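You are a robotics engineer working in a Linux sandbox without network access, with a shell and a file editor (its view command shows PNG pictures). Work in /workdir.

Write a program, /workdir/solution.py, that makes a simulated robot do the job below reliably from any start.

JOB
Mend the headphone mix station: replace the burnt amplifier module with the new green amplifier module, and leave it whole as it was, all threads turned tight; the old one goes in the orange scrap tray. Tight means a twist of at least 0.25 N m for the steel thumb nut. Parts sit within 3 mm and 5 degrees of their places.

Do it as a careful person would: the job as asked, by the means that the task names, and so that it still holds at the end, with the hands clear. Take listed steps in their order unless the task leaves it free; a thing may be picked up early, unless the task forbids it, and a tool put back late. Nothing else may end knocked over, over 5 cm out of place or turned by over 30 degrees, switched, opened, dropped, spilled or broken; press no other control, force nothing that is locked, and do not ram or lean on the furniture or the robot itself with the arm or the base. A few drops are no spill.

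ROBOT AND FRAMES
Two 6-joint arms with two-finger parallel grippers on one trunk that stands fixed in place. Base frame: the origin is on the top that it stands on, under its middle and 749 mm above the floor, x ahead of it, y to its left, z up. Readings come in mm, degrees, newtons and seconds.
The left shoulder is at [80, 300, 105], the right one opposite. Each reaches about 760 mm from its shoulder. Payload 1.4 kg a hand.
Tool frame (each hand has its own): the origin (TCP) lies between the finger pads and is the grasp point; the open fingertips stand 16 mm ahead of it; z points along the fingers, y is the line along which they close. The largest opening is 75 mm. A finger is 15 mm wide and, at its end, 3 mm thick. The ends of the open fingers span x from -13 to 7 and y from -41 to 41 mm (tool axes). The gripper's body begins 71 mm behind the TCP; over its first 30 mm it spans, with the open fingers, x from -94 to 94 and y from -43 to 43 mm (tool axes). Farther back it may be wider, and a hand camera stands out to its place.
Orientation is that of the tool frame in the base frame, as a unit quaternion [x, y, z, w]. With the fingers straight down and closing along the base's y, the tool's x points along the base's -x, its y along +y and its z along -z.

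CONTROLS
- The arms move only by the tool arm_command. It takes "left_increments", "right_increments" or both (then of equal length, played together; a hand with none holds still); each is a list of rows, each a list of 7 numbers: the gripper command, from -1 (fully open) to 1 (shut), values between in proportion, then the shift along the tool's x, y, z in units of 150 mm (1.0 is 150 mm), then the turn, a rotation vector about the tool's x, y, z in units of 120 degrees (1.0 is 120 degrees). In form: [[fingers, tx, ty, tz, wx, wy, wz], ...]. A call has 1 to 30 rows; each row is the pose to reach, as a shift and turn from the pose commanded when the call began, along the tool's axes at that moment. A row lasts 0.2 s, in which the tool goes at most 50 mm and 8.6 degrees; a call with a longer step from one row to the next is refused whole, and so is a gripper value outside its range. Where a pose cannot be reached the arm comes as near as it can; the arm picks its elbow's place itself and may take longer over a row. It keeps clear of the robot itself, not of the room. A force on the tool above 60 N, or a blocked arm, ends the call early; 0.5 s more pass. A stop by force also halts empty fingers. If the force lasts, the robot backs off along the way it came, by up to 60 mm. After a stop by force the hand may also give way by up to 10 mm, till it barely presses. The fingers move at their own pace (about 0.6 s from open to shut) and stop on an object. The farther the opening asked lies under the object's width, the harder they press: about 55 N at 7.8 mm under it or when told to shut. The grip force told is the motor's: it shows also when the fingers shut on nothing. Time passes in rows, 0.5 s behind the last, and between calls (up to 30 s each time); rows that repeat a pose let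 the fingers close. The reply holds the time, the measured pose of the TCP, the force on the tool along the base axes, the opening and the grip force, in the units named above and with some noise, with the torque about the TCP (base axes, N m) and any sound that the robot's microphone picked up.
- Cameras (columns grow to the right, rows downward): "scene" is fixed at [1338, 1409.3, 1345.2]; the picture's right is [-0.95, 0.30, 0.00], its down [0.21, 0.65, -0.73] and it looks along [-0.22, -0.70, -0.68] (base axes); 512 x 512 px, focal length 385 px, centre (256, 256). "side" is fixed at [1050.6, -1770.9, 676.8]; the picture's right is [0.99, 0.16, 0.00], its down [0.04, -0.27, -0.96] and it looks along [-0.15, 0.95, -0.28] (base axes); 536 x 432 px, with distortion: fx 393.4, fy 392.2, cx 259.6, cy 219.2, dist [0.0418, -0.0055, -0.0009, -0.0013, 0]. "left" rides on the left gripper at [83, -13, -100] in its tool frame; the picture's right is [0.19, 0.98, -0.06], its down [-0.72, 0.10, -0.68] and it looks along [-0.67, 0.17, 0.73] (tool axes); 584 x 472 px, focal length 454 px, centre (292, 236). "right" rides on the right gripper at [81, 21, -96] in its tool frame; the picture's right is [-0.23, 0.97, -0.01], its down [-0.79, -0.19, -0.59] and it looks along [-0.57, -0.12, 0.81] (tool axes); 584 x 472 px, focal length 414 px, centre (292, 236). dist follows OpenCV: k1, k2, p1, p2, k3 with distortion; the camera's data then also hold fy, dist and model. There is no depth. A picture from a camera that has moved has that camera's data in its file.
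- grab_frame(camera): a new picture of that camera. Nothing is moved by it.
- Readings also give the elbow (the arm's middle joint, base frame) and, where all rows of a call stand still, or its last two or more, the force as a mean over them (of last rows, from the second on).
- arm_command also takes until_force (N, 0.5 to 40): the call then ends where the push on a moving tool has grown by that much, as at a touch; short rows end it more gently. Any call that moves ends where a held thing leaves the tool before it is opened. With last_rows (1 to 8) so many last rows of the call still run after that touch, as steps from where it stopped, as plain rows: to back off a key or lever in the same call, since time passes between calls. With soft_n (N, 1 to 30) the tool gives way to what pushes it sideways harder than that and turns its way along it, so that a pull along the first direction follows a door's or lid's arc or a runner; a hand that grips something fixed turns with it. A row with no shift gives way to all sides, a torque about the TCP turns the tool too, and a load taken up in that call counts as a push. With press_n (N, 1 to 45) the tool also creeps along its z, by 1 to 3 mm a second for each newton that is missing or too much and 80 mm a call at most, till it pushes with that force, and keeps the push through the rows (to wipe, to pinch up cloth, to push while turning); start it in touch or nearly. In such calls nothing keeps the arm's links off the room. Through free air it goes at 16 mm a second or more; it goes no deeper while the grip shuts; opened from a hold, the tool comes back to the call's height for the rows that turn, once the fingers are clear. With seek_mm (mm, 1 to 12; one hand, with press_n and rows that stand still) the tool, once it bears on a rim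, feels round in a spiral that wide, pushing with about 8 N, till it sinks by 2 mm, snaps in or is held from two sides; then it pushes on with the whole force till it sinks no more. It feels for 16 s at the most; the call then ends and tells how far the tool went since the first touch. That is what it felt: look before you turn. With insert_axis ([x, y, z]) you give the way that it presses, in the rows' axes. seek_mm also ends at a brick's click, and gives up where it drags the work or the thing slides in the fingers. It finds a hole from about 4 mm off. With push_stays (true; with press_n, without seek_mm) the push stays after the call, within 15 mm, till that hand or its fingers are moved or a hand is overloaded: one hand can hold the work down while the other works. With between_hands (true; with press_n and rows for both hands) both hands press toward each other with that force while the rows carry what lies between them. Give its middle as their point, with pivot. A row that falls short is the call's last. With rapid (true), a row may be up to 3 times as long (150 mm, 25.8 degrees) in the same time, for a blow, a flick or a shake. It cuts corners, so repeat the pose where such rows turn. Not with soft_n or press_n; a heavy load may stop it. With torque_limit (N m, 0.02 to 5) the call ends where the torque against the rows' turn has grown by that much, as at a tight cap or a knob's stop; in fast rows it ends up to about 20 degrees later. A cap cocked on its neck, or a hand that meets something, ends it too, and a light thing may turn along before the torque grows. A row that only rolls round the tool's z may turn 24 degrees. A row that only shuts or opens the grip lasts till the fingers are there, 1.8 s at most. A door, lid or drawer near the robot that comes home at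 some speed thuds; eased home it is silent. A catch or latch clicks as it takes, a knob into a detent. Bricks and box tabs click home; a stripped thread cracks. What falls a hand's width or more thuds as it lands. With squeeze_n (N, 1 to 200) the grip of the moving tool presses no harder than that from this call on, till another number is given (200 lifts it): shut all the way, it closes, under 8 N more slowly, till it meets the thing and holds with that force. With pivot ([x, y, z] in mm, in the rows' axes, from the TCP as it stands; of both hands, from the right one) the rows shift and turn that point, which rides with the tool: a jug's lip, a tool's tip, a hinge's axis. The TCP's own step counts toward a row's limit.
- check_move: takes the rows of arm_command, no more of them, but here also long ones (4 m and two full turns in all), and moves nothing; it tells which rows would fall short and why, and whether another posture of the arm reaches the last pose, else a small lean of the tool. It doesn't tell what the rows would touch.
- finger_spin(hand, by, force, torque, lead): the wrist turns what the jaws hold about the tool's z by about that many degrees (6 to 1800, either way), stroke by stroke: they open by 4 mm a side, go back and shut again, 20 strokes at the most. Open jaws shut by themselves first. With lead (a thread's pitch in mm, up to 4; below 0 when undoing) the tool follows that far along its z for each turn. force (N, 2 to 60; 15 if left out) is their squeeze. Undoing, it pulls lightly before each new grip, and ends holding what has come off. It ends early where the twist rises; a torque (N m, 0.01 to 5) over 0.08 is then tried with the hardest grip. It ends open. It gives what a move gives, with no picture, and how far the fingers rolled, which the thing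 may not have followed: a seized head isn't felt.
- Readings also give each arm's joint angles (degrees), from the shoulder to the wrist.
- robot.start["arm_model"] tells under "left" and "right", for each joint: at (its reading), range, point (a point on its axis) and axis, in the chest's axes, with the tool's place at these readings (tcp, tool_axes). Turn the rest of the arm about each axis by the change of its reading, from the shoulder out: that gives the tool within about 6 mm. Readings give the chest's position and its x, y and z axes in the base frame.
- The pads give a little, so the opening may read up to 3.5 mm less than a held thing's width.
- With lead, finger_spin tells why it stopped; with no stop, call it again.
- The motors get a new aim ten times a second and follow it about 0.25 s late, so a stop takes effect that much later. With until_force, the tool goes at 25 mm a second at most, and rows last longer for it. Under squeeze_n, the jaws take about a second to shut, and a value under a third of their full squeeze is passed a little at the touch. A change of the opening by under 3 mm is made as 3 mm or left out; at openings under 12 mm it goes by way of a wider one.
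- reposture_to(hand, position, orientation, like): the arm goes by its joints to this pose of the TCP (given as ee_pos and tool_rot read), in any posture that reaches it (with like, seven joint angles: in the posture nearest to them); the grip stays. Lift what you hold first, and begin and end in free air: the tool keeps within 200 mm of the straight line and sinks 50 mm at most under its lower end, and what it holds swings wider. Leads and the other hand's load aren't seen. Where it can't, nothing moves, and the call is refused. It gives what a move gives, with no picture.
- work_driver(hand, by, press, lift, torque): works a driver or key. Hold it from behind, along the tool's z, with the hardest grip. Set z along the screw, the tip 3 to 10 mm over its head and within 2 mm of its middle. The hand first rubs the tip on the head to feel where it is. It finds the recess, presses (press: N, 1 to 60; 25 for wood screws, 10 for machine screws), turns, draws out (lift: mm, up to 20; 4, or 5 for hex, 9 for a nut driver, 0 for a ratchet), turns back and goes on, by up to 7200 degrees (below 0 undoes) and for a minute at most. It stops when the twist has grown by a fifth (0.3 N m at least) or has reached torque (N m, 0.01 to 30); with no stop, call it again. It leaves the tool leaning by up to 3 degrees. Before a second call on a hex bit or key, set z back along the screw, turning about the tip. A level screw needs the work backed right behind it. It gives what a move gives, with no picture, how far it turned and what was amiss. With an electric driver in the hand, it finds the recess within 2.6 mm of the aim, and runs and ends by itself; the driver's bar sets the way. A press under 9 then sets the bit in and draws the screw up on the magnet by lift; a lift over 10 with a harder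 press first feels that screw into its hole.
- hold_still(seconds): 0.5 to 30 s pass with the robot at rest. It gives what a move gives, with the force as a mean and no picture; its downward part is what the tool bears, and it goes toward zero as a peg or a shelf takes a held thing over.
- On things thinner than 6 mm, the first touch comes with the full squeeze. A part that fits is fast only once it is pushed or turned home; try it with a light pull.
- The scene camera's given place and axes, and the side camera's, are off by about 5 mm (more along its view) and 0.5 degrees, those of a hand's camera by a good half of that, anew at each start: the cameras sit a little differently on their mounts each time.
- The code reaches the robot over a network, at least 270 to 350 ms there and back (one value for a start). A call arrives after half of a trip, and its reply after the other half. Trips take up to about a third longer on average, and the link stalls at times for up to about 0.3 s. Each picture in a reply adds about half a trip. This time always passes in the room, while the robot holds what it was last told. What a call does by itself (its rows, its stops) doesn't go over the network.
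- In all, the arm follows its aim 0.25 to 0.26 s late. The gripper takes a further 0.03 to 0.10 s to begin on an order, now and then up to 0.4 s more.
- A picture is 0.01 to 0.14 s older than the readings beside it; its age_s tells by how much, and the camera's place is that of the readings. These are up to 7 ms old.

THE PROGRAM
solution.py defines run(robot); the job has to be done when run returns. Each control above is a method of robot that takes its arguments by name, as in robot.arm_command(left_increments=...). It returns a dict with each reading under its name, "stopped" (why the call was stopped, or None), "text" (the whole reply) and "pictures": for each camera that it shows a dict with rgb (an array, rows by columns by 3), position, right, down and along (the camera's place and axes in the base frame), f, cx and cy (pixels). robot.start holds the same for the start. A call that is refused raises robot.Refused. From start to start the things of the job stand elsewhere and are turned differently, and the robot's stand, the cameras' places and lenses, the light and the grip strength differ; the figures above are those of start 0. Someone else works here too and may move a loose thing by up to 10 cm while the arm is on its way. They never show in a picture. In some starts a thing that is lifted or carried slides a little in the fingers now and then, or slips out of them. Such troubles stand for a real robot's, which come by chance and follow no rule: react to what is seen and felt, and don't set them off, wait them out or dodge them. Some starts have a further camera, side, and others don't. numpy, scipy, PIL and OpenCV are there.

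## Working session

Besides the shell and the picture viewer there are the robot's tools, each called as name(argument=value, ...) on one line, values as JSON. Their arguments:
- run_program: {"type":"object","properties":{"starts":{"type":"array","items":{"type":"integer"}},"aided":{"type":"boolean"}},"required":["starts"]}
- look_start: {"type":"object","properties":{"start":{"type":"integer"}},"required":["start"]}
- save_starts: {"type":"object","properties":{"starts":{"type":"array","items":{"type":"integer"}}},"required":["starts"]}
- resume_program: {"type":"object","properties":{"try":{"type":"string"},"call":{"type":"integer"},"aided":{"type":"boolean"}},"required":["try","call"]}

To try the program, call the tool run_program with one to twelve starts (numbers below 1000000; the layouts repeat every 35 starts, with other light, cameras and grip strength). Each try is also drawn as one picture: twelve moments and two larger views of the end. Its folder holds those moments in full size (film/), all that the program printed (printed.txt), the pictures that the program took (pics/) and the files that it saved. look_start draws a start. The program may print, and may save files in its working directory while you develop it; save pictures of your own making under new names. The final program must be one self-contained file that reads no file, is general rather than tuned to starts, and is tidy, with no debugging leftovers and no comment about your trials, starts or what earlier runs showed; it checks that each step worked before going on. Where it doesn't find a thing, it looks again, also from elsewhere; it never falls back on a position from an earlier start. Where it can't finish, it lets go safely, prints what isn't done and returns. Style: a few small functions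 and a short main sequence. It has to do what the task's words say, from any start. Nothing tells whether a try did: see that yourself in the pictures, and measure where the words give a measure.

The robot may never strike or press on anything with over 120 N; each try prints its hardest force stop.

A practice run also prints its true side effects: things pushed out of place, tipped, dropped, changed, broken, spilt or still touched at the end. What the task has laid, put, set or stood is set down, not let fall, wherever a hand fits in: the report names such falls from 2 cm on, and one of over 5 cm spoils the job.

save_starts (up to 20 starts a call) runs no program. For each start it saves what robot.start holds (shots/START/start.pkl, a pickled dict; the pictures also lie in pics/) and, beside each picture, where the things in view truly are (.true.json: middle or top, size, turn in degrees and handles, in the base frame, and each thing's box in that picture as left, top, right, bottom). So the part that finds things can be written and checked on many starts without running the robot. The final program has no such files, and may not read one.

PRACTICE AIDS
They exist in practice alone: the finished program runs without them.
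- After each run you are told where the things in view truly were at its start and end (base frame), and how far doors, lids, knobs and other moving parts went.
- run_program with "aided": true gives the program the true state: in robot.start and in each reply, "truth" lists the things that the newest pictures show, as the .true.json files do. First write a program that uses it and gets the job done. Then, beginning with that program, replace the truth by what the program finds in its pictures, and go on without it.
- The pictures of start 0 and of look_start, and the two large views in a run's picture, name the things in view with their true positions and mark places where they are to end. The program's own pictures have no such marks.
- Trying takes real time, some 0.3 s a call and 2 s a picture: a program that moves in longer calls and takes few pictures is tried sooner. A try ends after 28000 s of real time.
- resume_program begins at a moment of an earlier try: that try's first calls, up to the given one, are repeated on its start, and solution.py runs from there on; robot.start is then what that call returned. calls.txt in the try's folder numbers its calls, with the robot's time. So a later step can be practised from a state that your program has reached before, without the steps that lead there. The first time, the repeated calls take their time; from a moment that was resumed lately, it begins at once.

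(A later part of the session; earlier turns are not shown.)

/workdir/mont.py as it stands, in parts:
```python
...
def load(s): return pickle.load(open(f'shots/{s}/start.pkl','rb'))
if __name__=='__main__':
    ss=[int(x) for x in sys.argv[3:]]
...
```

View /workdir/v/a.png

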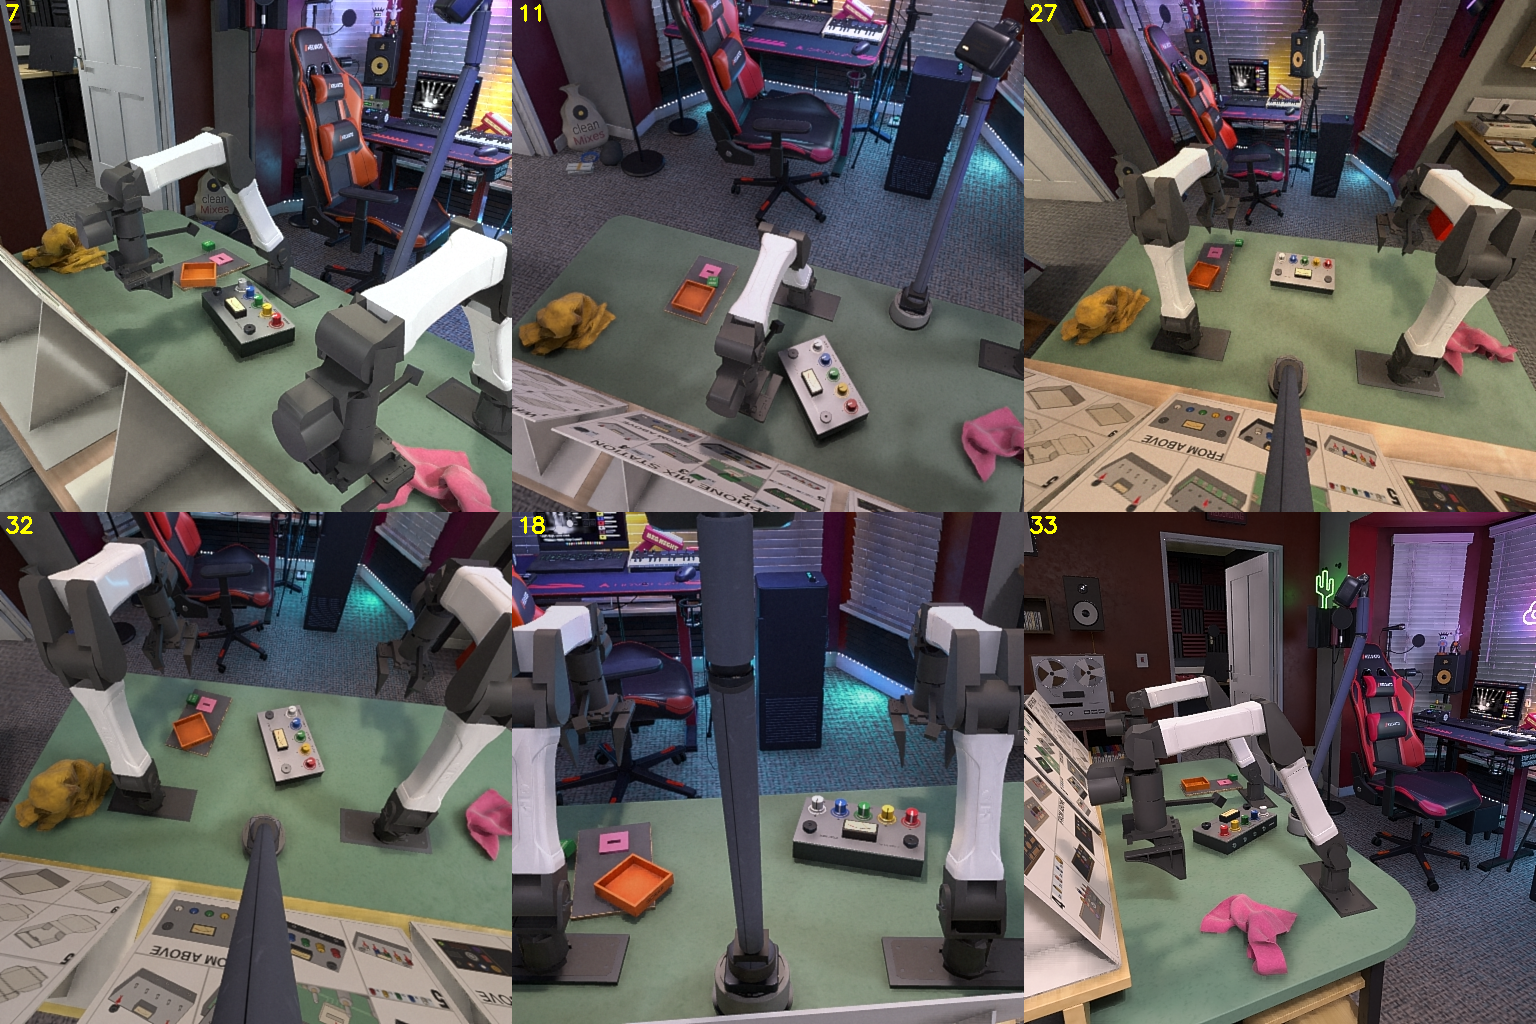

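View /workdir/v/b.png

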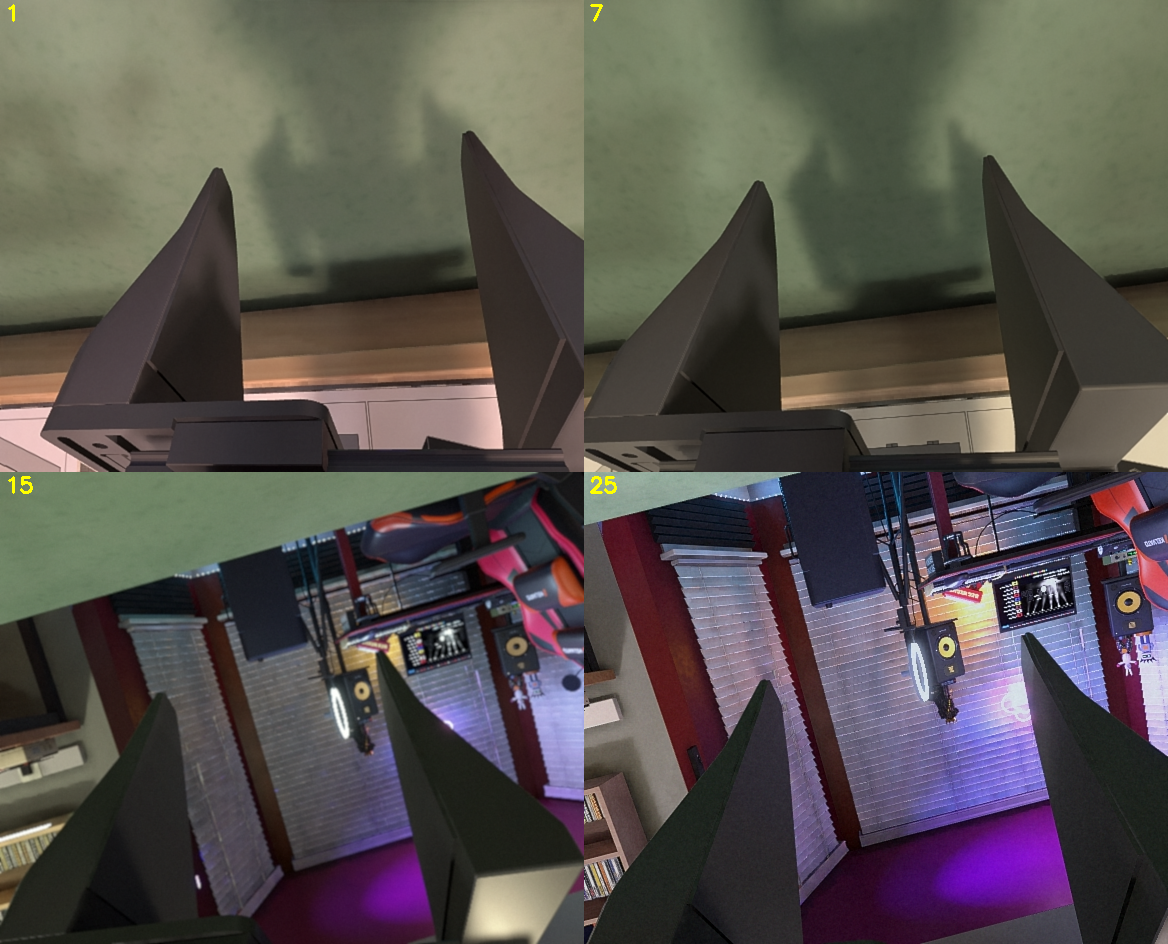

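```bash
cd /workdir; python3 - <<'E'
import pickle,json,glob
for s in [15,25,49,1,2]:
    d=pickle.load(open(f'shots/{s}/start.pkl','rb'))
    print(s,d['left_tool_rot'],d['left_joint angles'],d['right_joint angles'],d['chest position'])
    print(d['arm_model']['right'])
import numpy as np
from scipy.spatial.transform import Rotation as R
for s in list(range(14))+list(range(15,30)):
    d=pickle.load(open(f'shots/{s}/start.pkl','rb'))
    for h in ('left','right'):
        p=d['pictures'][h]; M=R.from_quat(d[h+'_tool_rot']).as_matrix()
        print(s,h,np.round(M.T@(p['position']-d[h+'_ee_pos'])),np.round(M.T@p['along'],2),np.round(M.T@p['right'],2),p['f'],p['cx'],p['cy'],p['rgb'].shape,p.get('dist'))
E
```

```text
15 [0.017, 0.892, -0.062, 0.448] [3.2, -49.7, 0.0, 150.0, 26.1, 85.3, 3.4] [4.2, -55.6, 0.0, 149.9, 27.3, 87.3, 4.0] [-0.0, -0.1, 105.1]
{'at': [4.24, -55.56, 0.0, 149.91, 27.27, 87.26, 3.96], 'range': [[-148.0, 173.0], [-88.0, 118.0], [0.0, 0.0], [2.0, 175.0], [-88.0, 88.0], [2.0, 178.0], [-118.0, 118.0]], 'point': [[60.0, -300.0, -40.9], [79.9, -298.5, 0.0], [79.9, -298.5, 0.0], [-137.2, -314.6, 149.3], [111.0, -296.2, 190.6], [194.5, -290.0, 185.4], [203.6, -287.7, 133.3]], 'axis': [[0.0, 0.0, 1.0], [-0.0739, 0.9973, 0.0], [0.0, 0.0, 0.0], [-0.0739, 0.9973, 0.0], [-0.0739, 0.9973, 0.0], [-0.5228, -0.0387, -0.8516], [0.8448, 0.1105, -0.5236]], 'slides': [False, False, False, False, False, False, False], 'tcp': [291.0, -271.9, 27.4], 'tool_axes': [[-0.5294, 0.0299, -0.8478], [-0.078, 0.9934, 0.0837], [0.8448, 0.1105, -0.5236]]}
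25 [0.01, 0.883, -0.055, 0.467] [4.0, -52.1, 0.0, 149.9, 26.1, 87.1, 4.2] [3.1, -53.4, 0.0, 150.0, 25.7, 85.0, 2.8] [0.0, 0.0, 105.1]
{'at': [3.11, -53.44, 0.0, 150.03, 25.69, 85.0, 2.8], 'range': [[-148.0, 173.0], [-88.0, 118.0], [0.0, 0.0], [2.0, 175.0], [-88.0, 88.0], [2.0, 178.0], [-118.0, 118.0]], 'point': [[60.0, -300.0, -40.9], [80.0, -298.9, 0.0], [80.0, -298.9, 0.0], [-131.8, -310.4, 157.3], [118.1, -296.8, 188.8], [201.7, -292.3, 182.6], [210.1, -288.8, 130.5]], 'axis': [[0.0, 0.0, 1.0], [-0.0542, 0.9985, 0.0], [0.0, 0.0, 0.0], [-0.0542, 0.9985, 0.0], [-0.0542, 0.9985, 0.0], [-0.5334, -0.0289, -0.8454], [0.8362, 0.1326, -0.5321]], 'slides': [False, False, False, False, False, False, False], 'tcp': [295.9, -270.5, 23.7], 'tool_axes': [[-0.539, 0.0195, -0.8421], [-0.1013, 0.991, 0.0878], [0.8362, 0.1326, -0.5321]]}
49 [0.029, 0.895, -0.062, 0.441] [3.7, -47.7, 0.0, 149.6, 25.4, 85.1, 2.4] [4.3, -51.3, 0.0, 150.2, 25.9, 87.0, 4.1] [-0.2, -0.0, 105.1]
{'at': [4.28, -51.25, 0.0, 150.16, 25.9, 86.96, 4.15], 'range': [[-148.0, 173.0], [-88.0, 118.0], [0.0, 0.0], [2.0, 175.0], [-88.0, 88.0], [2.0, 178.0], [-118.0, 118.0]], 'point': [[60.0, -300.0, -40.9], [79.9, -298.5, 0.0], [79.9, -298.5, 0.0], [-125.4, -313.8, 165.3], [125.3, -295.1, 186.6], [208.3, -288.9, 176.8], [214.6, -286.6, 124.2]], 'axis': [[0.0, 0.0, 1.0], [-0.0746, 0.9972, 0.0], [0.0, 0.0, 0.0], [-0.0746, 0.9972, 0.0], [-0.0746, 0.9972, 0.0], [-0.5692, -0.0426, -0.8211], [0.8137, 0.1141, -0.57]], 'slides': [False, False, False, False, False, False, False], 'tcp': [295.8, -270.3, 13.6], 'tool_axes': [[-0.5763, 0.0293, -0.8167], [-0.0764, 0.993, 0.0896], [0.8137, 0.1141, -0.57]]}
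1 [0.0, 1.0, -0.007, -0.008] [0.6, 25.2, 0.0, 76.1, 79.7, 89.2, 0.5] [0.5, 26.1, 0.0, 73.7, 81.6, 89.4, 0.7] [-0.0, -0.1, 105.0]
{'at': [0.51, 26.13, 0.0, 73.68, 81.56, 89.36, 0.69], 'range': [[-148.0, 173.0], [-88.0, 118.0], [0.0, 0.0], [2.0, 175.0], [-88.0, 88.0], [2.0, 178.0], [-118.0, 118.0]], 'point': [[60.0, -300.0, -40.9], [80.0, -299.8, 0.0], [80.0, -299.8, 0.0], [196.3, -298.8, 237.1], [447.9, -296.5, 254.5], [485.6, -296.2, 179.5], [445.3, -296.2, 145.2]], 'axis': [[0.0, 0.0, 1.0], [-0.0089, 1.0, 0.0], [0.0, 0.0, 0.0], [-0.0089, 1.0, 0.0], [-0.0089, 1.0, 0.0], [-0.9997, -0.0089, 0.0238], [-0.0239, 0.011, -0.9997]], 'slides': [False, False, False, False, False, False, False], 'tcp': [398.2, -294.6, 15.3], 'tool_axes': [[-0.9997, 0.0032, 0.0239], [0.0034, 0.9999, 0.011], [-0.0239, 0.011, -0.9997]]}
2 [-0.002, 1.0, -0.005, -0.01] [0.5, 25.1, 0.0, 74.9, 81.2, 89.3, 0.7] [0.6, 25.8, 0.0, 73.8, 81.7, 89.3, 0.7] [-0.1, 0.0, 105.1]
{'at': [0.58, 25.84, 0.0, 73.8, 81.66, 89.3, 0.65], 'range': [[-148.0, 173.0], [-88.0, 118.0], [0.0, 0.0], [2.0, 175.0], [-88.0, 88.0], [2.0, 178.0], [-118.0, 118.0]], 'point': [[60.0, -300.0, -40.9], [80.0, -299.8, 0.0], [80.0, -299.8, 0.0], [195.0, -298.6, 237.6], [446.6, -296.1, 255.8], [484.4, -295.7, 180.9], [444.1, -295.7, 146.5]], 'axis': [[0.0, 0.0, 1.0], [-0.0101, 1.0, 0.0], [0.0, 0.0, 0.0], [-0.0101, 1.0, 0.0], [-0.0101, 1.0, 0.0], [-0.9997, -0.0101, 0.0226], [-0.0227, 0.012, -0.9997]], 'slides': [False, False, False, False, False, False, False], 'tcp': [397.2, -294.1, 16.6], 'tool_axes': [[-0.9997, 0.0013, 0.0227], [0.0015, 0.9999, 0.012], [-0.0227, 0.012, -0.9997]]}
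0 left [  84.  -13. -100.] [-0.67  0.17  0.73] [ 0.19  0.98 -0.06] 454.0 292.0 236.0 (472, 584, 3) None
0 right [ 81.  21. -97.] [-0.58 -0.12  0.81] [-0.23  0.97 -0.02] 414.0 292.0 236.0 (472, 584, 3) None
1 left [  88.  -13. -100.] [-0.67  0.17  0.72] [0.26 0.96 0.01] 372.1 292.0 236.0 (472, 584, 3) None
1 right [ 80.  16. -99.] [-0.69 -0.21  0.7 ] [-0.22  0.97  0.07] 436.4 292.0 236.0 (472, 584, 3) None
2 left [ 82. -11. -97.] [-0.6  0.1  0.8] [ 0.11  0.99 -0.04] 418.2 292.0 236.0 (472, 584, 3) None
2 right [  84.   23. -100.] [-0.61 -0.07  0.79] [-0.21  0.97 -0.08] 398.0 292.0 236.0 (472, 584, 3) None
3 left [ 89. -13. -99.] [-0.64  0.19  0.75] [0.3  0.95 0.02] 387.2 292.0 236.0 (472, 584, 3) None
3 right [ 81.  14. -95.] [-0.62 -0.1   0.78] [-0.21  0.98 -0.04] 370.3 292.0 236.0 (472, 584, 3) None
4 left [  80.  -16. -100.] [-0.7   0.1   0.71] [0.23 0.97 0.09] 430.7 292.0 236.0 (472, 584, 3) None
4 right [  79.   14. -100.] [-0.7  -0.16  0.69] [-0.17  0.98  0.05] 439.5 292.0 236.0 (472, 584, 3) None
5 left [ 79. -19. -95.] [-0.69  0.07  0.72] [0.16 0.99 0.05] 393.3 292.0 236.0 (472, 584, 3) None
5 right [ 77.  22. -95.] [-0.61 -0.13  0.78] [-0.22  0.97 -0.02] 437.4 292.0 236.0 (472, 584, 3) None
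6 left [ 77. -19. -96.] [-0.66  0.2   0.72] [ 0.27  0.96 -0.01] 394.1 292.0 236.0 (472, 584, 3) None
6 right [ 86.  15. -97.] [-0.59 -0.06  0.81] [-0.21  0.98 -0.08] 421.2 292.0 236.0 (472, 584, 3) None
7 left [ 79. -20. -94.] [-0.7   0.11  0.71] [0.17 0.99 0.02] 409.5 292.0 236.0 (472, 584, 3) None
7 right [ 83.  17. -96.] [-0.71 -0.12  0.69] [-0.14  0.99  0.02] 399.0 292.0 236.0 (472, 584, 3) None
8 left [ 86. -12. -96.] [-0.69  0.09  0.72] [0.16 0.99 0.03] 398.9 292.0 236.0 (472, 584, 3) None
8 right [ 86.  12. -97.] [-0.59 -0.15  0.79] [-0.16  0.98  0.07] 463.0 292.0 236.0 (472, 584, 3) None
9 left [ 84. -21. -97.] [-0.61  0.08  0.79] [ 0.13  0.99 -0.  ] 445.6 292.0 236.0 (472, 584, 3) None
9 right [  86.   18. -101.] [-0.62 -0.16  0.77] [-0.19  0.98  0.06] 434.3 292.0 236.0 (472, 584, 3) None
10 left [ 81. -19. -99.] [-0.63  0.12  0.77] [0.22 0.97 0.03] 408.4 292.0 236.0 (472, 584, 3) None
10 right [  86.   17. -101.] [-0.62 -0.07  0.78] [-0.15  0.99 -0.02] 379.8 292.0 236.0 (472, 584, 3) None
11 left [ 82. -18. -95.] [-0.67  0.21  0.71] [0.3  0.95 0.01] 459.0 292.0 236.0 (472, 584, 3) None
11 right [ 76.  17. -97.] [-0.67 -0.15  0.73] [-0.14  0.99  0.07] 375.3 292.0 236.0 (472, 584, 3) None
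12 left [ 82. -23. -97.] [-0.6   0.12  0.79] [0.2  0.98 0.01] 469.3 292.0 236.0 (472, 584, 3) None
12 right [ 85.  13. -96.] [-0.61 -0.12  0.78] [-0.25  0.97 -0.04] 397.3 292.0 236.0 (472, 584, 3) None
13 left [ 80. -18. -99.] [-0.69  0.11  0.72] [ 0.12  0.99 -0.03] 437.9 292.0 236.0 (472, 584, 3) None
13 right [ 85.  19. -98.] [-0.67 -0.18  0.72] [-0.23  0.97  0.03] 446.0 292.0 236.0 (472, 584, 3) None
15 left [  88.  -17. -100.] [-0.63  0.18  0.76] [ 0.2   0.98 -0.06] 410.5 292.0 236.0 (472, 584, 3) None
15 right [ 84.  21. -96.] [-0.67 -0.12  0.74] [-0.21  0.98 -0.03] 400.0 292.0 236.0 (472, 584, 3) None
16 left [ 82. -11. -95.] [-0.64  0.09  0.76] [0.15 0.99 0.01] 370.1 292.0 236.0 (472, 584, 3) None
16 right [  79.   19. -101.] [-0.69 -0.18  0.7 ] [-0.27  0.96 -0.02] 371.5 292.0 236.0 (472, 584, 3) None
17 left [ 81. -17. -98.] [-0.64  0.08  0.77] [0.24 0.97 0.09] 466.3 292.0 236.0 (472, 584, 3) None
17 right [ 76.  13. -96.] [-0.7  -0.08  0.71] [-0.15  0.99 -0.04] 381.4 292.0 236.0 (472, 584, 3) None
18 left [ 85. -13. -95.] [-0.62  0.09  0.78] [0.25 0.97 0.08] 447.2 292.0 236.0 (472, 584, 3) None
18 right [ 84.  17. -97.] [-0.66 -0.2   0.72] [-0.22  0.97  0.07] 409.6 292.0 236.0 (472, 584, 3) None
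19 left [ 78. -20. -97.] [-0.63  0.11  0.77] [0.24 0.97 0.06] 445.5 292.0 236.0 (472, 584, 3) None
19 right [  86.   20. -101.] [-0.63 -0.13  0.77] [-0.24  0.97 -0.02] 406.0 292.0 236.0 (472, 584, 3) None
20 left [  88.  -15. -100.] [-0.64  0.12  0.76] [ 0.15  0.99 -0.03] 424.7 292.0 236.0 (472, 584, 3) None
20 right [ 83.  14. -95.] [-0.6  -0.16  0.78] [-0.26  0.97 -0.  ] 463.0 292.0 236.0 (472, 584, 3) None
21 left [  83.  -22. -100.] [-0.64  0.09  0.76] [0.2  0.98 0.05] 383.0 292.0 236.0 (472, 584, 3) None
21 right [ 81.  11. -97.] [-0.61 -0.16  0.78] [-0.22  0.97  0.02] 380.7 292.0 236.0 (472, 584, 3) None
22 left [ 81. -16. -97.] [-0.63  0.12  0.77] [ 0.19  0.98 -0.  ] 443.4 292.0 236.0 (472, 584, 3) None
22 right [ 80.  11. -99.] [-0.56 -0.17  0.81] [-0.31  0.95 -0.01] 382.3 292.0 236.0 (472, 584, 3) None
23 left [ 82. -21. -99.] [-0.68  0.15  0.71] [ 0.16  0.99 -0.05] 468.2 292.0 236.0 (472, 584, 3) None
23 right [  80.   12. -100.] [-0.66 -0.07  0.75] [-0.13  0.99 -0.02] 453.6 292.0 236.0 (472, 584, 3) None
24 left [ 87. -19. -99.] [-0.61  0.1   0.79] [0.22 0.97 0.05] 374.7 292.0 236.0 (472, 584, 3) None
24 right [ 78.  13. -97.] [-0.68 -0.17  0.72] [-0.16  0.98  0.08] 388.3 292.0 236.0 (472, 584, 3) None
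25 left [ 85. -22. -97.] [-0.63  0.06  0.77] [0.22 0.97 0.1 ] 456.1 292.0 236.0 (472, 584, 3) None
25 right [ 83.  14. -96.] [-0.65 -0.14  0.74] [-0.21  0.98 -0.  ] 461.7 292.0 236.0 (472, 584, 3) None
26 left [ 85. -11. -94.] [-0.72  0.09  0.69] [0.21 0.97 0.09] 395.0 292.0 236.0 (472, 584, 3) None
26 right [ 77.  18. -97.] [-0.63 -0.19  0.75] [-0.21  0.98  0.08] 389.3 292.0 236.0 (472, 584, 3) None
27 left [  84.  -17. -100.] [-0.65  0.18  0.74] [ 0.22  0.97 -0.05] 391.4 292.0 236.0 (472, 584, 3) None
27 right [ 78.  14. -98.] [-0.59 -0.19  0.78] [-0.25  0.97  0.05] 392.2 292.0 236.0 (472, 584, 3) None
28 left [ 79. -17. -97.] [-0.66  0.09  0.74] [0.21 0.97 0.07] 459.7 292.0 236.0 (472, 584, 3) None
28 right [ 76.  18. -98.] [-0.63 -0.07  0.77] [-0.1   0.99  0.01] 371.6 292.0 236.0 (472, 584, 3) None
29 left [ 85. -22. -97.] [-0.66  0.07  0.74] [0.17 0.98 0.06] 380.6 292.0 236.0 (472, 584, 3) None
29 right [  85.   22. -100.] [-0.66 -0.08  0.75] [-0.12  0.99 -0.  ] 392.5 292.0 236.0 (472, 584, 3) None
```

```bash
cd /workdir; cat > dev.py <<'E'
import numpy as np, cv2, pickle
from scipy.spatial.transform import Rotation as Rot
DOWN=np.array([[-1.,0,0],[0,1,0],[0,0,-1]])
def rz(d): return Rot.from_euler('z',d,degrees=True).as_matrix()
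def ry(d): return Rot.from_euler('y',d,degrees=True).as_matrix()
def rx(d): return Rot.from_euler('x',d,degrees=True).as_matrix()
def ori(yaw=0,pitch=0,roll=0):
    "yaw about base z, pitch outward, roll about the tool's own axis (seen from above ccw)"
    return rz(yaw)@ry(-pitch)@rz(roll)@DOWN
class Kin:
    def __init__(s,model,chest):
        s.at=np.array(model['at']);s.rng=np.array(model['range']);s.pt=np.array(model['point'])+chest;s.ax=np.array(model['axis'])
        s.tcp=np.array(model['tcp'])+chest;s.R0=np.array(model['tool_axes']).T
        s.J=[0,1,3,4,5,6]
    def fk(s,q):
        R=np.eye(3);t=np.zeros(3);axs=[];pts=[]
        for i in s.J:
            a=s.ax[i]/np.linalg.norm(s.ax[i])
            axs.append(R@a);pts.append(R@s.pt[i]+t)
            Ri=cv2.Rodrigues(a*np.radians(q[i]-s.at[i]))[0]
            t=t+R@(s.pt[i]-Ri@s.pt[i]);R=R@Ri
        return R@s.tcp+t,R@s.R0,np.array(axs),np.array(pts)
    def ik(s,p,R,q0=None):
        az=np.degrees(np.arctan2(p[1]-s.pt[0][1],p[0]-s.pt[0][0]))*s.ax[0][2]
        q=np.array([az,20,0,90,60,90,0.]) if q0 is None else np.array(q0,float)
        for it in range(60):
            pp,RR,axs,pts=s.fk(q)
            e=np.r_[p-pp,200*Rot.from_matrix(R@RR.T).as_rotvec()]
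            if np.linalg.norm(e)<0.05:break
            Jm=np.vstack([np.cross(axs,pp-pts).T,200*axs.T])
            dq=np.degrees(np.linalg.solve(Jm.T@Jm+100*np.eye(6),Jm.T@e))
            q[s.J]+=dq*min(1,25/np.abs(dq).max())
        m=np.minimum(q-s.rng[:,0],s.rng[:,1]-q)[s.J]
        return q,np.linalg.norm(e),m.min()
class Arm:
    def __init__(s,robot,side):
        s.r=robot;s.side=side;s.last=robot.start;s.g=-1.0
        if 'arm_model' in robot.start: s.kin=Kin(robot.start['arm_model'][side],np.array(robot.start['chest position']))
    @property
    def p(s): return np.array(s.last[s.side+'_ee_pos'])
    @property
    def R(s): return Rot.from_quat(s.last[s.side+'_tool_rot']).as_matrix()
    def rows(s,rows,**k):
        s.last=s.r.arm_command(**{s.side+'_increments':rows},**k);return s.last
    def delta(s,dp,rv=(0,0,0),step=30,astep=7,hold=1,**k):
        dp=np.array(dp,float);rv=np.array(rv,float)
        n=max(1,int(np.ceil(max(np.linalg.norm(dp)/step,np.linalg.norm(rv)/astep))))
        rows=[[s.g,*(dp*f/150),*(rv*f/120)] for f in [(i+1)/n for i in range(n)]+[1]*hold]
        return s.rows([[float(x) for x in r] for r in rows[:30]],**k)
    def go(s,p,R=None,**k):
        R=s.R if R is None else R
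        return s.delta(s.R.T@(np.array(p)-s.p),np.degrees(Rot.from_matrix(s.R.T@R).as_rotvec()),**k)
    def pic(s,name=None):
        r=s.r.grab_frame(camera=s.side); s.last=r if s.side+'_ee_pos' in r else s.last
        return r
E
python3 - <<'E'
from dev import *
d=pickle.load(open('shots/1/start.pkl','rb'))
k=Kin(d['arm_model']['right'],np.array(d['chest position']))
for pitch in (-20,0,15,30,45):
  print('pitch',pitch)
  for z in (20,60,100,150,200,250,300):
    print(z,' '.join('%6.0f'%(lambda r:r[2] if r[1]<1 else -99)(k.ik(np.array([60+r,-300,z]),ori(0,pitch))) for r in range(100,600,50)))
E
```

```text
pitch -20
20     25     24     21     17     10      1    -99    -99    -99    -99
60     14     14     13      9      3     -7    -99    -99    -99    -99
100      4      5      4      0     -6    -17    -99    -99    -99    -99
150     -7     -6     -8    -11    -18    -99    -99    -99    -99    -99
200    -19    -18    -19    -23    -34    -99    -99    -99    -99    -99
250    -30    -30    -32    -39    -99    -99    -99    -99    -99    -99
300    -42    -44    -50    -99    -99    -99    -99    -99    -99    -99
pitch 0
20     26     35     37     36     33     29     21      9    -99    -99
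60     20     25     27     27     25     20     13     -4    -99    -99
100     11     16     18     18     16     12      3    -99    -99    -99
150     -0      4      7      7      5     -1    -14    -99    -99    -99
200    -10     -7     -5     -5     -8    -16    -99    -99    -99    -99
250    -21    -18    -17    -19    -25    -99    -99    -99    -99    -99
300    -33    -31    -32    -41    -99    -99    -99    -99    -99    -99
pitch 15
20     19     25     33     43     51     49     44     38     28    -99
60     23     32     38     41     42     40     36     30     18    -99
100     15     23     29     32     33     31     27     20    -99    -99
150      6     13     18     20     21     20     15      6    -99    -99
200     -3      3      7      9      9      7      1    -99    -99    -99
250    -13     -8     -4     -3     -4     -9    -99    -99    -99    -99
300    -24    -20    -17    -18    -23    -99    -99    -99    -99    -99
pitch 30
20     14     16     21     28     38     49     61     63     58     49
60     22     25     29     36     45     55     59     55     49     40
100     18     30     38     44     49     51     50     46     41     29
150     11     21     29     35     38     39     38     35     28    -99
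200      4     12     19     24     27     28     26     22      8    -99
250     -4      3      9     13     15     15     13      3    -99    -99
300    -13     -7     -2      1      2      0    -99    -99    -99    -99
pitch 45
20     -9      7      9     14     23     32     44     56     70     79
60      0     16     18     22     29     38     49     61     74     71
100      8     21     27     31     37     45     55     67     68     63
150     16     27     39     42     48     55     61     60     57     52
200     12     22     31     39     44     48     49     49     46     38
250      6     15     23     29     34     37     38     36     32    -99
300     -1      6     13     19     23     25     25     21    -99    -99
```

```bash
cd /workdir; cat > solution.py <<'E'
import sys; sys.path.insert(0,'/workdir')
from dev import *
def run(robot):
    a=Arm(robot,'right')
    def show(r):
        print({k:v for k,v in r.items() if k not in('pictures','text','arm_model','truth') and not k.startswith('left')}, list(r.get('pictures',{})))
    r=a.go([400,-246,230],ori(0,30)); print(r['text']); show(r)
    r=a.pic(); print(r['text']); show(r)
    for p,o in [([450,-246,260],ori(0,45)),([450,-146,260],ori(5,45)),([450,-346,260],ori(-5,45)),([470,-246,200],ori(0,35)),
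                ([300,-200,170],ori(20,5)),([290,-200,130],ori(20,0,-90)),([290,-200,130],ori(20,0,0)),([290,-200,130],ori(20,0,90)),
                ([200,-500,150],ori(-50,0,0)),([120,-540,100],ori(-70,0,0)),([60,-550,100],ori(-90,0,0))]:
        r=a.go(p,o); print(p,a.p,np.degrees(Rot.from_matrix(a.R@o.T).as_rotvec()).round(1),r['right_contact_force'],r['stopped'])
        a.pic()
E
```

```text
(no output)
```

run_program(starts=[1], aided=true)

```text
start 1: the program ran to its end; ended at 37 s after 24 calls; force stops 0; side effects: none; picture: runs/004_start1/film.png
truly, at the start (base frame, mm): mix station case middle [301.0, -195.0, 21.0], turned -93.0 degrees; mix station faceplate middle [301.0, -195.0, 44.0], turned -93.0 degrees; green amplifier module middle [22.0, -535.0, 7.0], turned 157.0 degrees; steel thumb nut middle [330.0, -283.0, 43.0], turned -93.0 degrees; blue level knob middle [267.0, -235.0, 48.0], turned -93.0 degrees; white level knob middle [264.0, -277.0, 48.0], turned -93.0 degrees; orange scrap tray top [206.0, -527.0, 5.0], turned 15.0 degrees; pink polishing cloth middle [292.0, 290.0, 10.0], its own corners [[275.0, 401.0, -7.0], [298.0, 308.0, -7.0], [385.0, 237.0, -7.0], [196.0, 269.0, -7.0]], 32% lying open; care kit leaflet middle [631.0, 195.0, 227.0], turned -86.0 degrees; mix station leaflet middle [657.0, -246.0, 227.0], turned -88.0 degrees; orange scrap tray middle [206.0, -527.0, 12.0], turned 15.0 degrees; grey spares board middle [146.0, -541.0, 0.0], turned -84.0 degrees
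truly, at the end (base frame, mm): mix station case middle [301.0, -195.0, 21.0], turned -93.0 degrees; mix station faceplate middle [301.0, -195.0, 44.0], turned -93.0 degrees; green amplifier module middle [22.0, -535.0, 7.0], turned 157.0 degrees; steel thumb nut middle [330.0, -283.0, 43.0], turned -93.0 degrees; blue level knob middle [267.0, -235.0, 48.0], turned -93.0 degrees; white level knob middle [264.0, -277.0, 48.0], turned -93.0 degrees; orange scrap tray top [206.0, -527.0, 5.0], turned 15.0 degrees; grey spares board middle [146.0, -541.0, 0.0], turned -84.0 degrees; pink polishing cloth middle [292.0, 290.0, 10.0], its own corners [[275.0, 401.0, -7.0], [298.0, 308.0, -7.0], [385.0, 237.0, -7.0], [196.0, 269.0, -7.0]], 32% lying open; orange scrap tray middle [206.0, -527.0, 12.0], turned 15.0 degrees; care kit leaflet middle [631.0, 195.0, 227.0], turned -86.0 degrees
t: 1.9
left_ee_pos: [396.6, 293.7, 115.4]
left_tool_rot: [0.001, 1.0, -0.007, -0.008]
left_contact_force: [0.4, -0.4, 0.2]
left_torque: [-0.03, 0.01, 0.02]
left_width: 75.0
left_gripper_force: 0.0
left_joint angles: [0.6, 25.2, 0.0, 76.1, 79.7, 89.2, 0.5]
left_elbow: [191.9, 298.9, 344.0]
right_ee_pos: [401.0, -246.5, 228.3]
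right_tool_rot: [-0.001, 0.968, 0.003, 0.25]
right_contact_force: [2.3, -0.4, 0.7]
right_torque: [-0.02, 0.0, 0.05]
right_width: 75.0
right_gripper_force: 0.0
right_joint angles: [9.9, 2.7, 0.0, 79.8, 68.7, 94.4, 8.7]
right_elbow: [91.8, -293.9, 369.1]
right joints allow a turn about the tool's z of: [110.0, -130.0]
chest position: [-0.0, -0.1, 105.0]
chest axes: [[1.0, 0.0, 0.0], [0.0, 1.0, 0.0], [0.0, 0.0, 1.0]]
{'stopped': None, 't': 1.9, 'right_ee_pos': [401.0, -246.5, 228.3], 'right_tool_rot': [-0.001, 0.968, 0.003, 0.25], 'right_contact_force': [2.3, -0.4, 0.7], 'right_torque': [-0.02, 0.0, 0.05], 'right_width': 75.0, 'right_gripper_force': 0.0, 'right_joint angles': [9.9, 2.7, 0.0, 79.8, 68.7, 94.4, 8.7], 'right_elbow': [91.8, -293.9, 369.1], "right joints allow a turn about the tool's z of": [110.0, -130.0], 'chest position': [-0.0, -0.1, 105.0], 'chest axes': [[1.0, 0.0, 0.0], [0.0, 1.0, 0.0], [0.0, 0.0, 1.0]]} []
taken
{'stopped': None, 'taken': ''} ['right']
[450, -246, 260] [ 449.6 -245.1  260.8] [ 0.1 -0.1 -0.1] [2.2, 0.5, 1.8] None
[450, -146, 260] [ 447.4 -147.5  262.1] [-0.1 -1.1  0.3] [-3.4, -2.4, -3.2] None
[450, -346, 260] [ 448.7 -347.9  256.5] [-0.5  0.8 -0.8] [-0.5, 1.0, -0.9] None
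[470, -246, 200] [ 469.1 -244.8  205.7] [ 0.4 -1.1  0.7] [-3.9, -0.9, -3.4] None
[300, -200, 170] [ 308.1 -196.4  167.1] [-0.5  0.  -0.7] [2.4, 1.5, 1.7] None
[290, -200, 130] [ 284.3 -201.4  132.4] [-0.5  0.9  1.1] [1.6, 1.0, -0.1] None
[290, -200, 130] [ 287.1 -202.7  131.4] [ 0.2 -0.1 -1.2] [-0.3, -0.5, -0.2] None
[290, -200, 130] [ 292.8 -197.1  127.9] [ 0.4  0.3 -0.2] [0.1, 0.8, 0.1] None
[200, -500, 150] [ 203.8 -502.   149.3] [-0.4 -0.8  1.5] [0.3, 0.9, -0.4] None
[120, -540, 100] [ 118.9 -536.8  104.3] [ 0.  -0.2 -0.2] [-0.4, 0.5, 1.0] None
[60, -550, 100] [  62.1 -545.6   97. ] [ 1.1  0.1 -0. ] [0.0, 1.8, -0.8] None
```

```bash
cd /workdir; ls runs/004_start1 runs/004_start1/pics runs/004_start1/film; cat runs/004_start1/calls.txt | head -8; cat > m.py <<'E'
import sys,cv2,numpy as np,os
def mont(out,files,n=None,scale=1):
    ims=[cv2.imread(f) if isinstance(f,str) else f for f in files]
    if scale!=1: ims=[cv2.resize(i,None,fx=scale,fy=scale,interpolation=cv2.INTER_CUBIC if scale>1 else cv2.INTER_AREA) for i in ims]
    h=max(i.shape[0] for i in ims); w=max(i.shape[1] for i in ims)
    n=n or (3 if len(ims)>4 else min(2,len(ims)))
    o=np.zeros((h*((len(ims)+n-1)//n),w*n,3),np.uint8)
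    for k,i in enumerate(ims):
        i=i.copy()
        if isinstance(files[k],str): cv2.putText(i,files[k][-30:-4],(5,14),0,0.45,(0,255,255),1)
        o[k//n*h:k//n*h+i.shape[0],k%n*w:k%n*w+i.shape[1]]=i
    cv2.imwrite(out,o)
if __name__=='__main__':
    mont(sys.argv[1],sys.argv[2:],int(os.environ.get('N',0)) or None,float(os.environ.get('S',1)))
E
python3 - <<'E'
import glob,cv2
from m import mont
f=sorted(glob.glob('runs/004_start1/pics/*right.png'))
print(f)
f=[x for x in f if '000_' not in x]
mont('v/a.png',[cv2.rotate(cv2.imread(x),cv2.ROTATE_180) for x in f[:4]],2,1.3)
mont('v/b.png',[cv2.rotate(cv2.imread(x),cv2.ROTATE_180) for x in f[5:]],3,1)
E
```

```text
runs/004_start1:
calls.txt
film
film.png
pics
printed.txt
solution.py

runs/004_start1/film:
00_0s.png
01_6s.png
02_6s.png
03_11s.png
04_11s.png
05_18s.png
06_18s.png
07_26s.png
08_26s.png
09_33s.png
10_33s.png
11_37s.png

runs/004_start1/pics:
000_left.json
000_left.png
000_right.json
000_right.png
000_scene.json
000_scene.png
000_side.json
000_side.png
002_right.json
002_right.png
004_right.json
004_right.png
007_right.json
007_right.png
009_right.json
009_right.png
012_right.json
012_right.png
014_right.json
014_right.png
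017_right.json
017_right.png
019_right.json
019_right.png
022_right.json
022_right.png
025_right.json
025_right.png
027_right.json
027_right.png
029_right.json
029_right.png
1 1.9 s arm_command
2 2.2 s grab_frame
3 4.0 s arm_command
4 4.3 s grab_frame
5 6.3 s arm_command
6 6.6 s grab_frame
7 9.1 s arm_command
8 9.4 s grab_frame
['runs/004_start1/pics/000_right.png', 'runs/004_start1/pics/002_right.png', 'runs/004_start1/pics/004_right.png', 'runs/004_start1/pics/007_right.png', 'runs/004_start1/pics/009_right.png', 'runs/004_start1/pics/012_right.png', 'runs/004_start1/pics/014_right.png', 'runs/004_start1/pics/017_right.png', 'runs/004_start1/pics/019_right.png', 'runs/004_start1/pics/022_right.png', 'runs/004_start1/pics/025_right.png', 'runs/004_start1/pics/027_right.png', 'runs/004_start1/pics/029_right.png']
```

View /workdir/v/a.png

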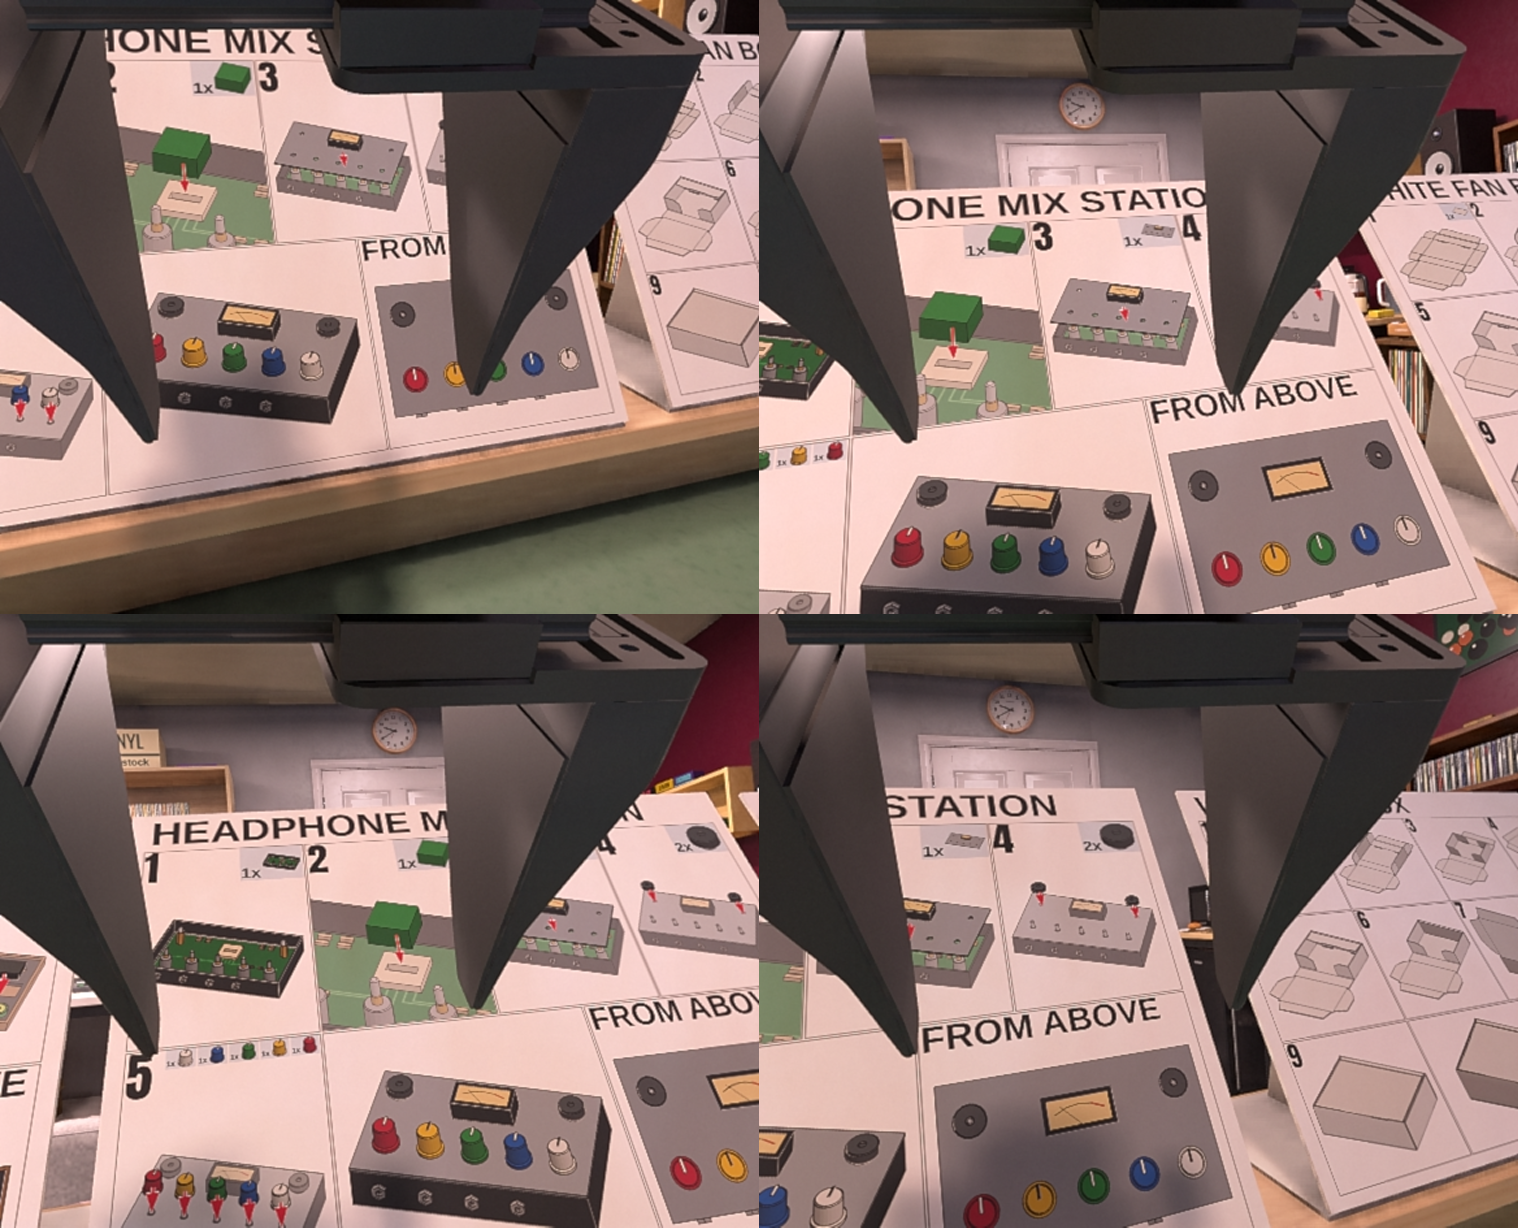

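View /workdir/v/b.png

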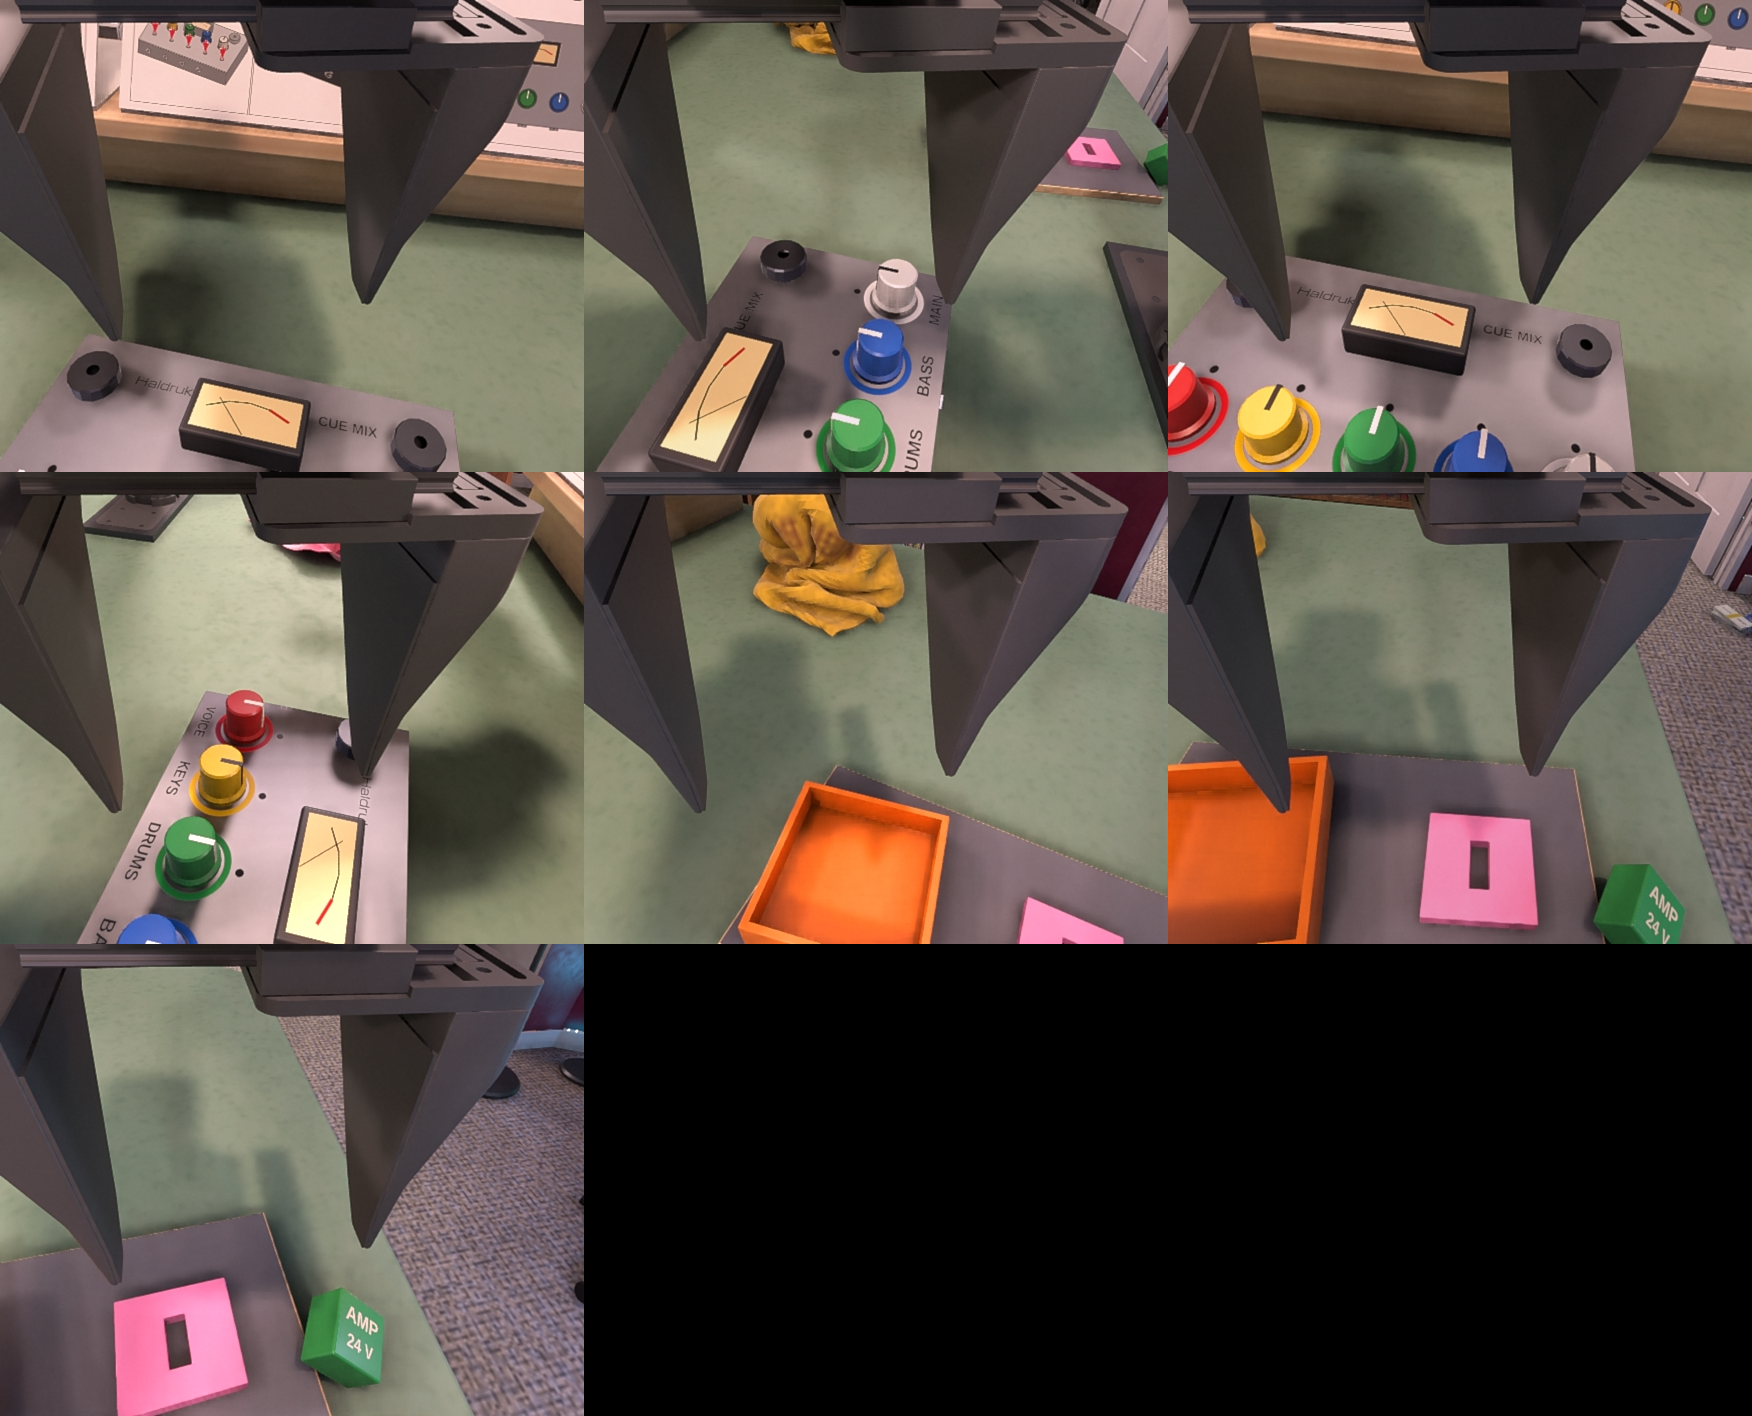

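```bash
cd /workdir; cat >> dev.py <<'E'
class Rec:
    "records all calls"
    def __init__(s,robot,name='rec.pkl'):
        s._r=robot;s.start=robot.start;s.Refused=robot.Refused;s._f=open(name,'wb');pickle.dump(('start',{},dict(robot.start)),s._f);s._f.flush()
    def __getattr__(s,n):
        f=getattr(s._r,n)
        def g(**k):
            r=f(**k);pickle.dump((n,k,dict(r)),s._f);s._f.flush();return r
        return g
def loadrec(fn):
    out=[]
    with open(fn,'rb') as f:
        while True:
            try: out.append(pickle.load(f))
            except EOFError: return out
E
cat > solution.py <<'E'
import sys,os; sys.path.insert(0,'/workdir')
from dev import *
def run(robot):
    print(os.getcwd(),[x for x in dir(robot) if x[0]!='_'])
    robot=Rec(robot)
    a=Arm(robot,'right')
    c=np.array([301,-195,35.])
    rng=np.random.default_rng(0)
    a.go([380,-260,140],ori(0,0))
    views=[([250,-200,150],ori(20,10,0)),([220,-200,190],ori(20,10,0)),([280,-200,190],ori(20,0,0))]
    for roll in (-90,-45,0,45,90):
        for k in range(3):
            yaw=25
            d=rz(yaw+roll)@[1,0,0]
            views.append((c+[0,0,rng.uniform(55,110)]-d*rng.uniform(-10,50)+np.r_[rng.uniform(-40,40,2),0],ori(yaw,rng.uniform(0,10),roll)))
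    for p,o in views:
        r=a.go(p,o); print(p,a.p,np.degrees(Rot.from_matrix(a.R@o.T).as_rotvec()).round(1),r['right_contact_force'],r['stopped'])
        a.pic()
    a.go([400,-300,100],ori(0,0))
    for g in (-1,-0.5,0,0.5,1):
        a.g=g; r=a.delta([0,0,0],hold=4); print(r['right_width'],r['right_gripper_force']); a.pic()
E
```

```text
(no output)
```

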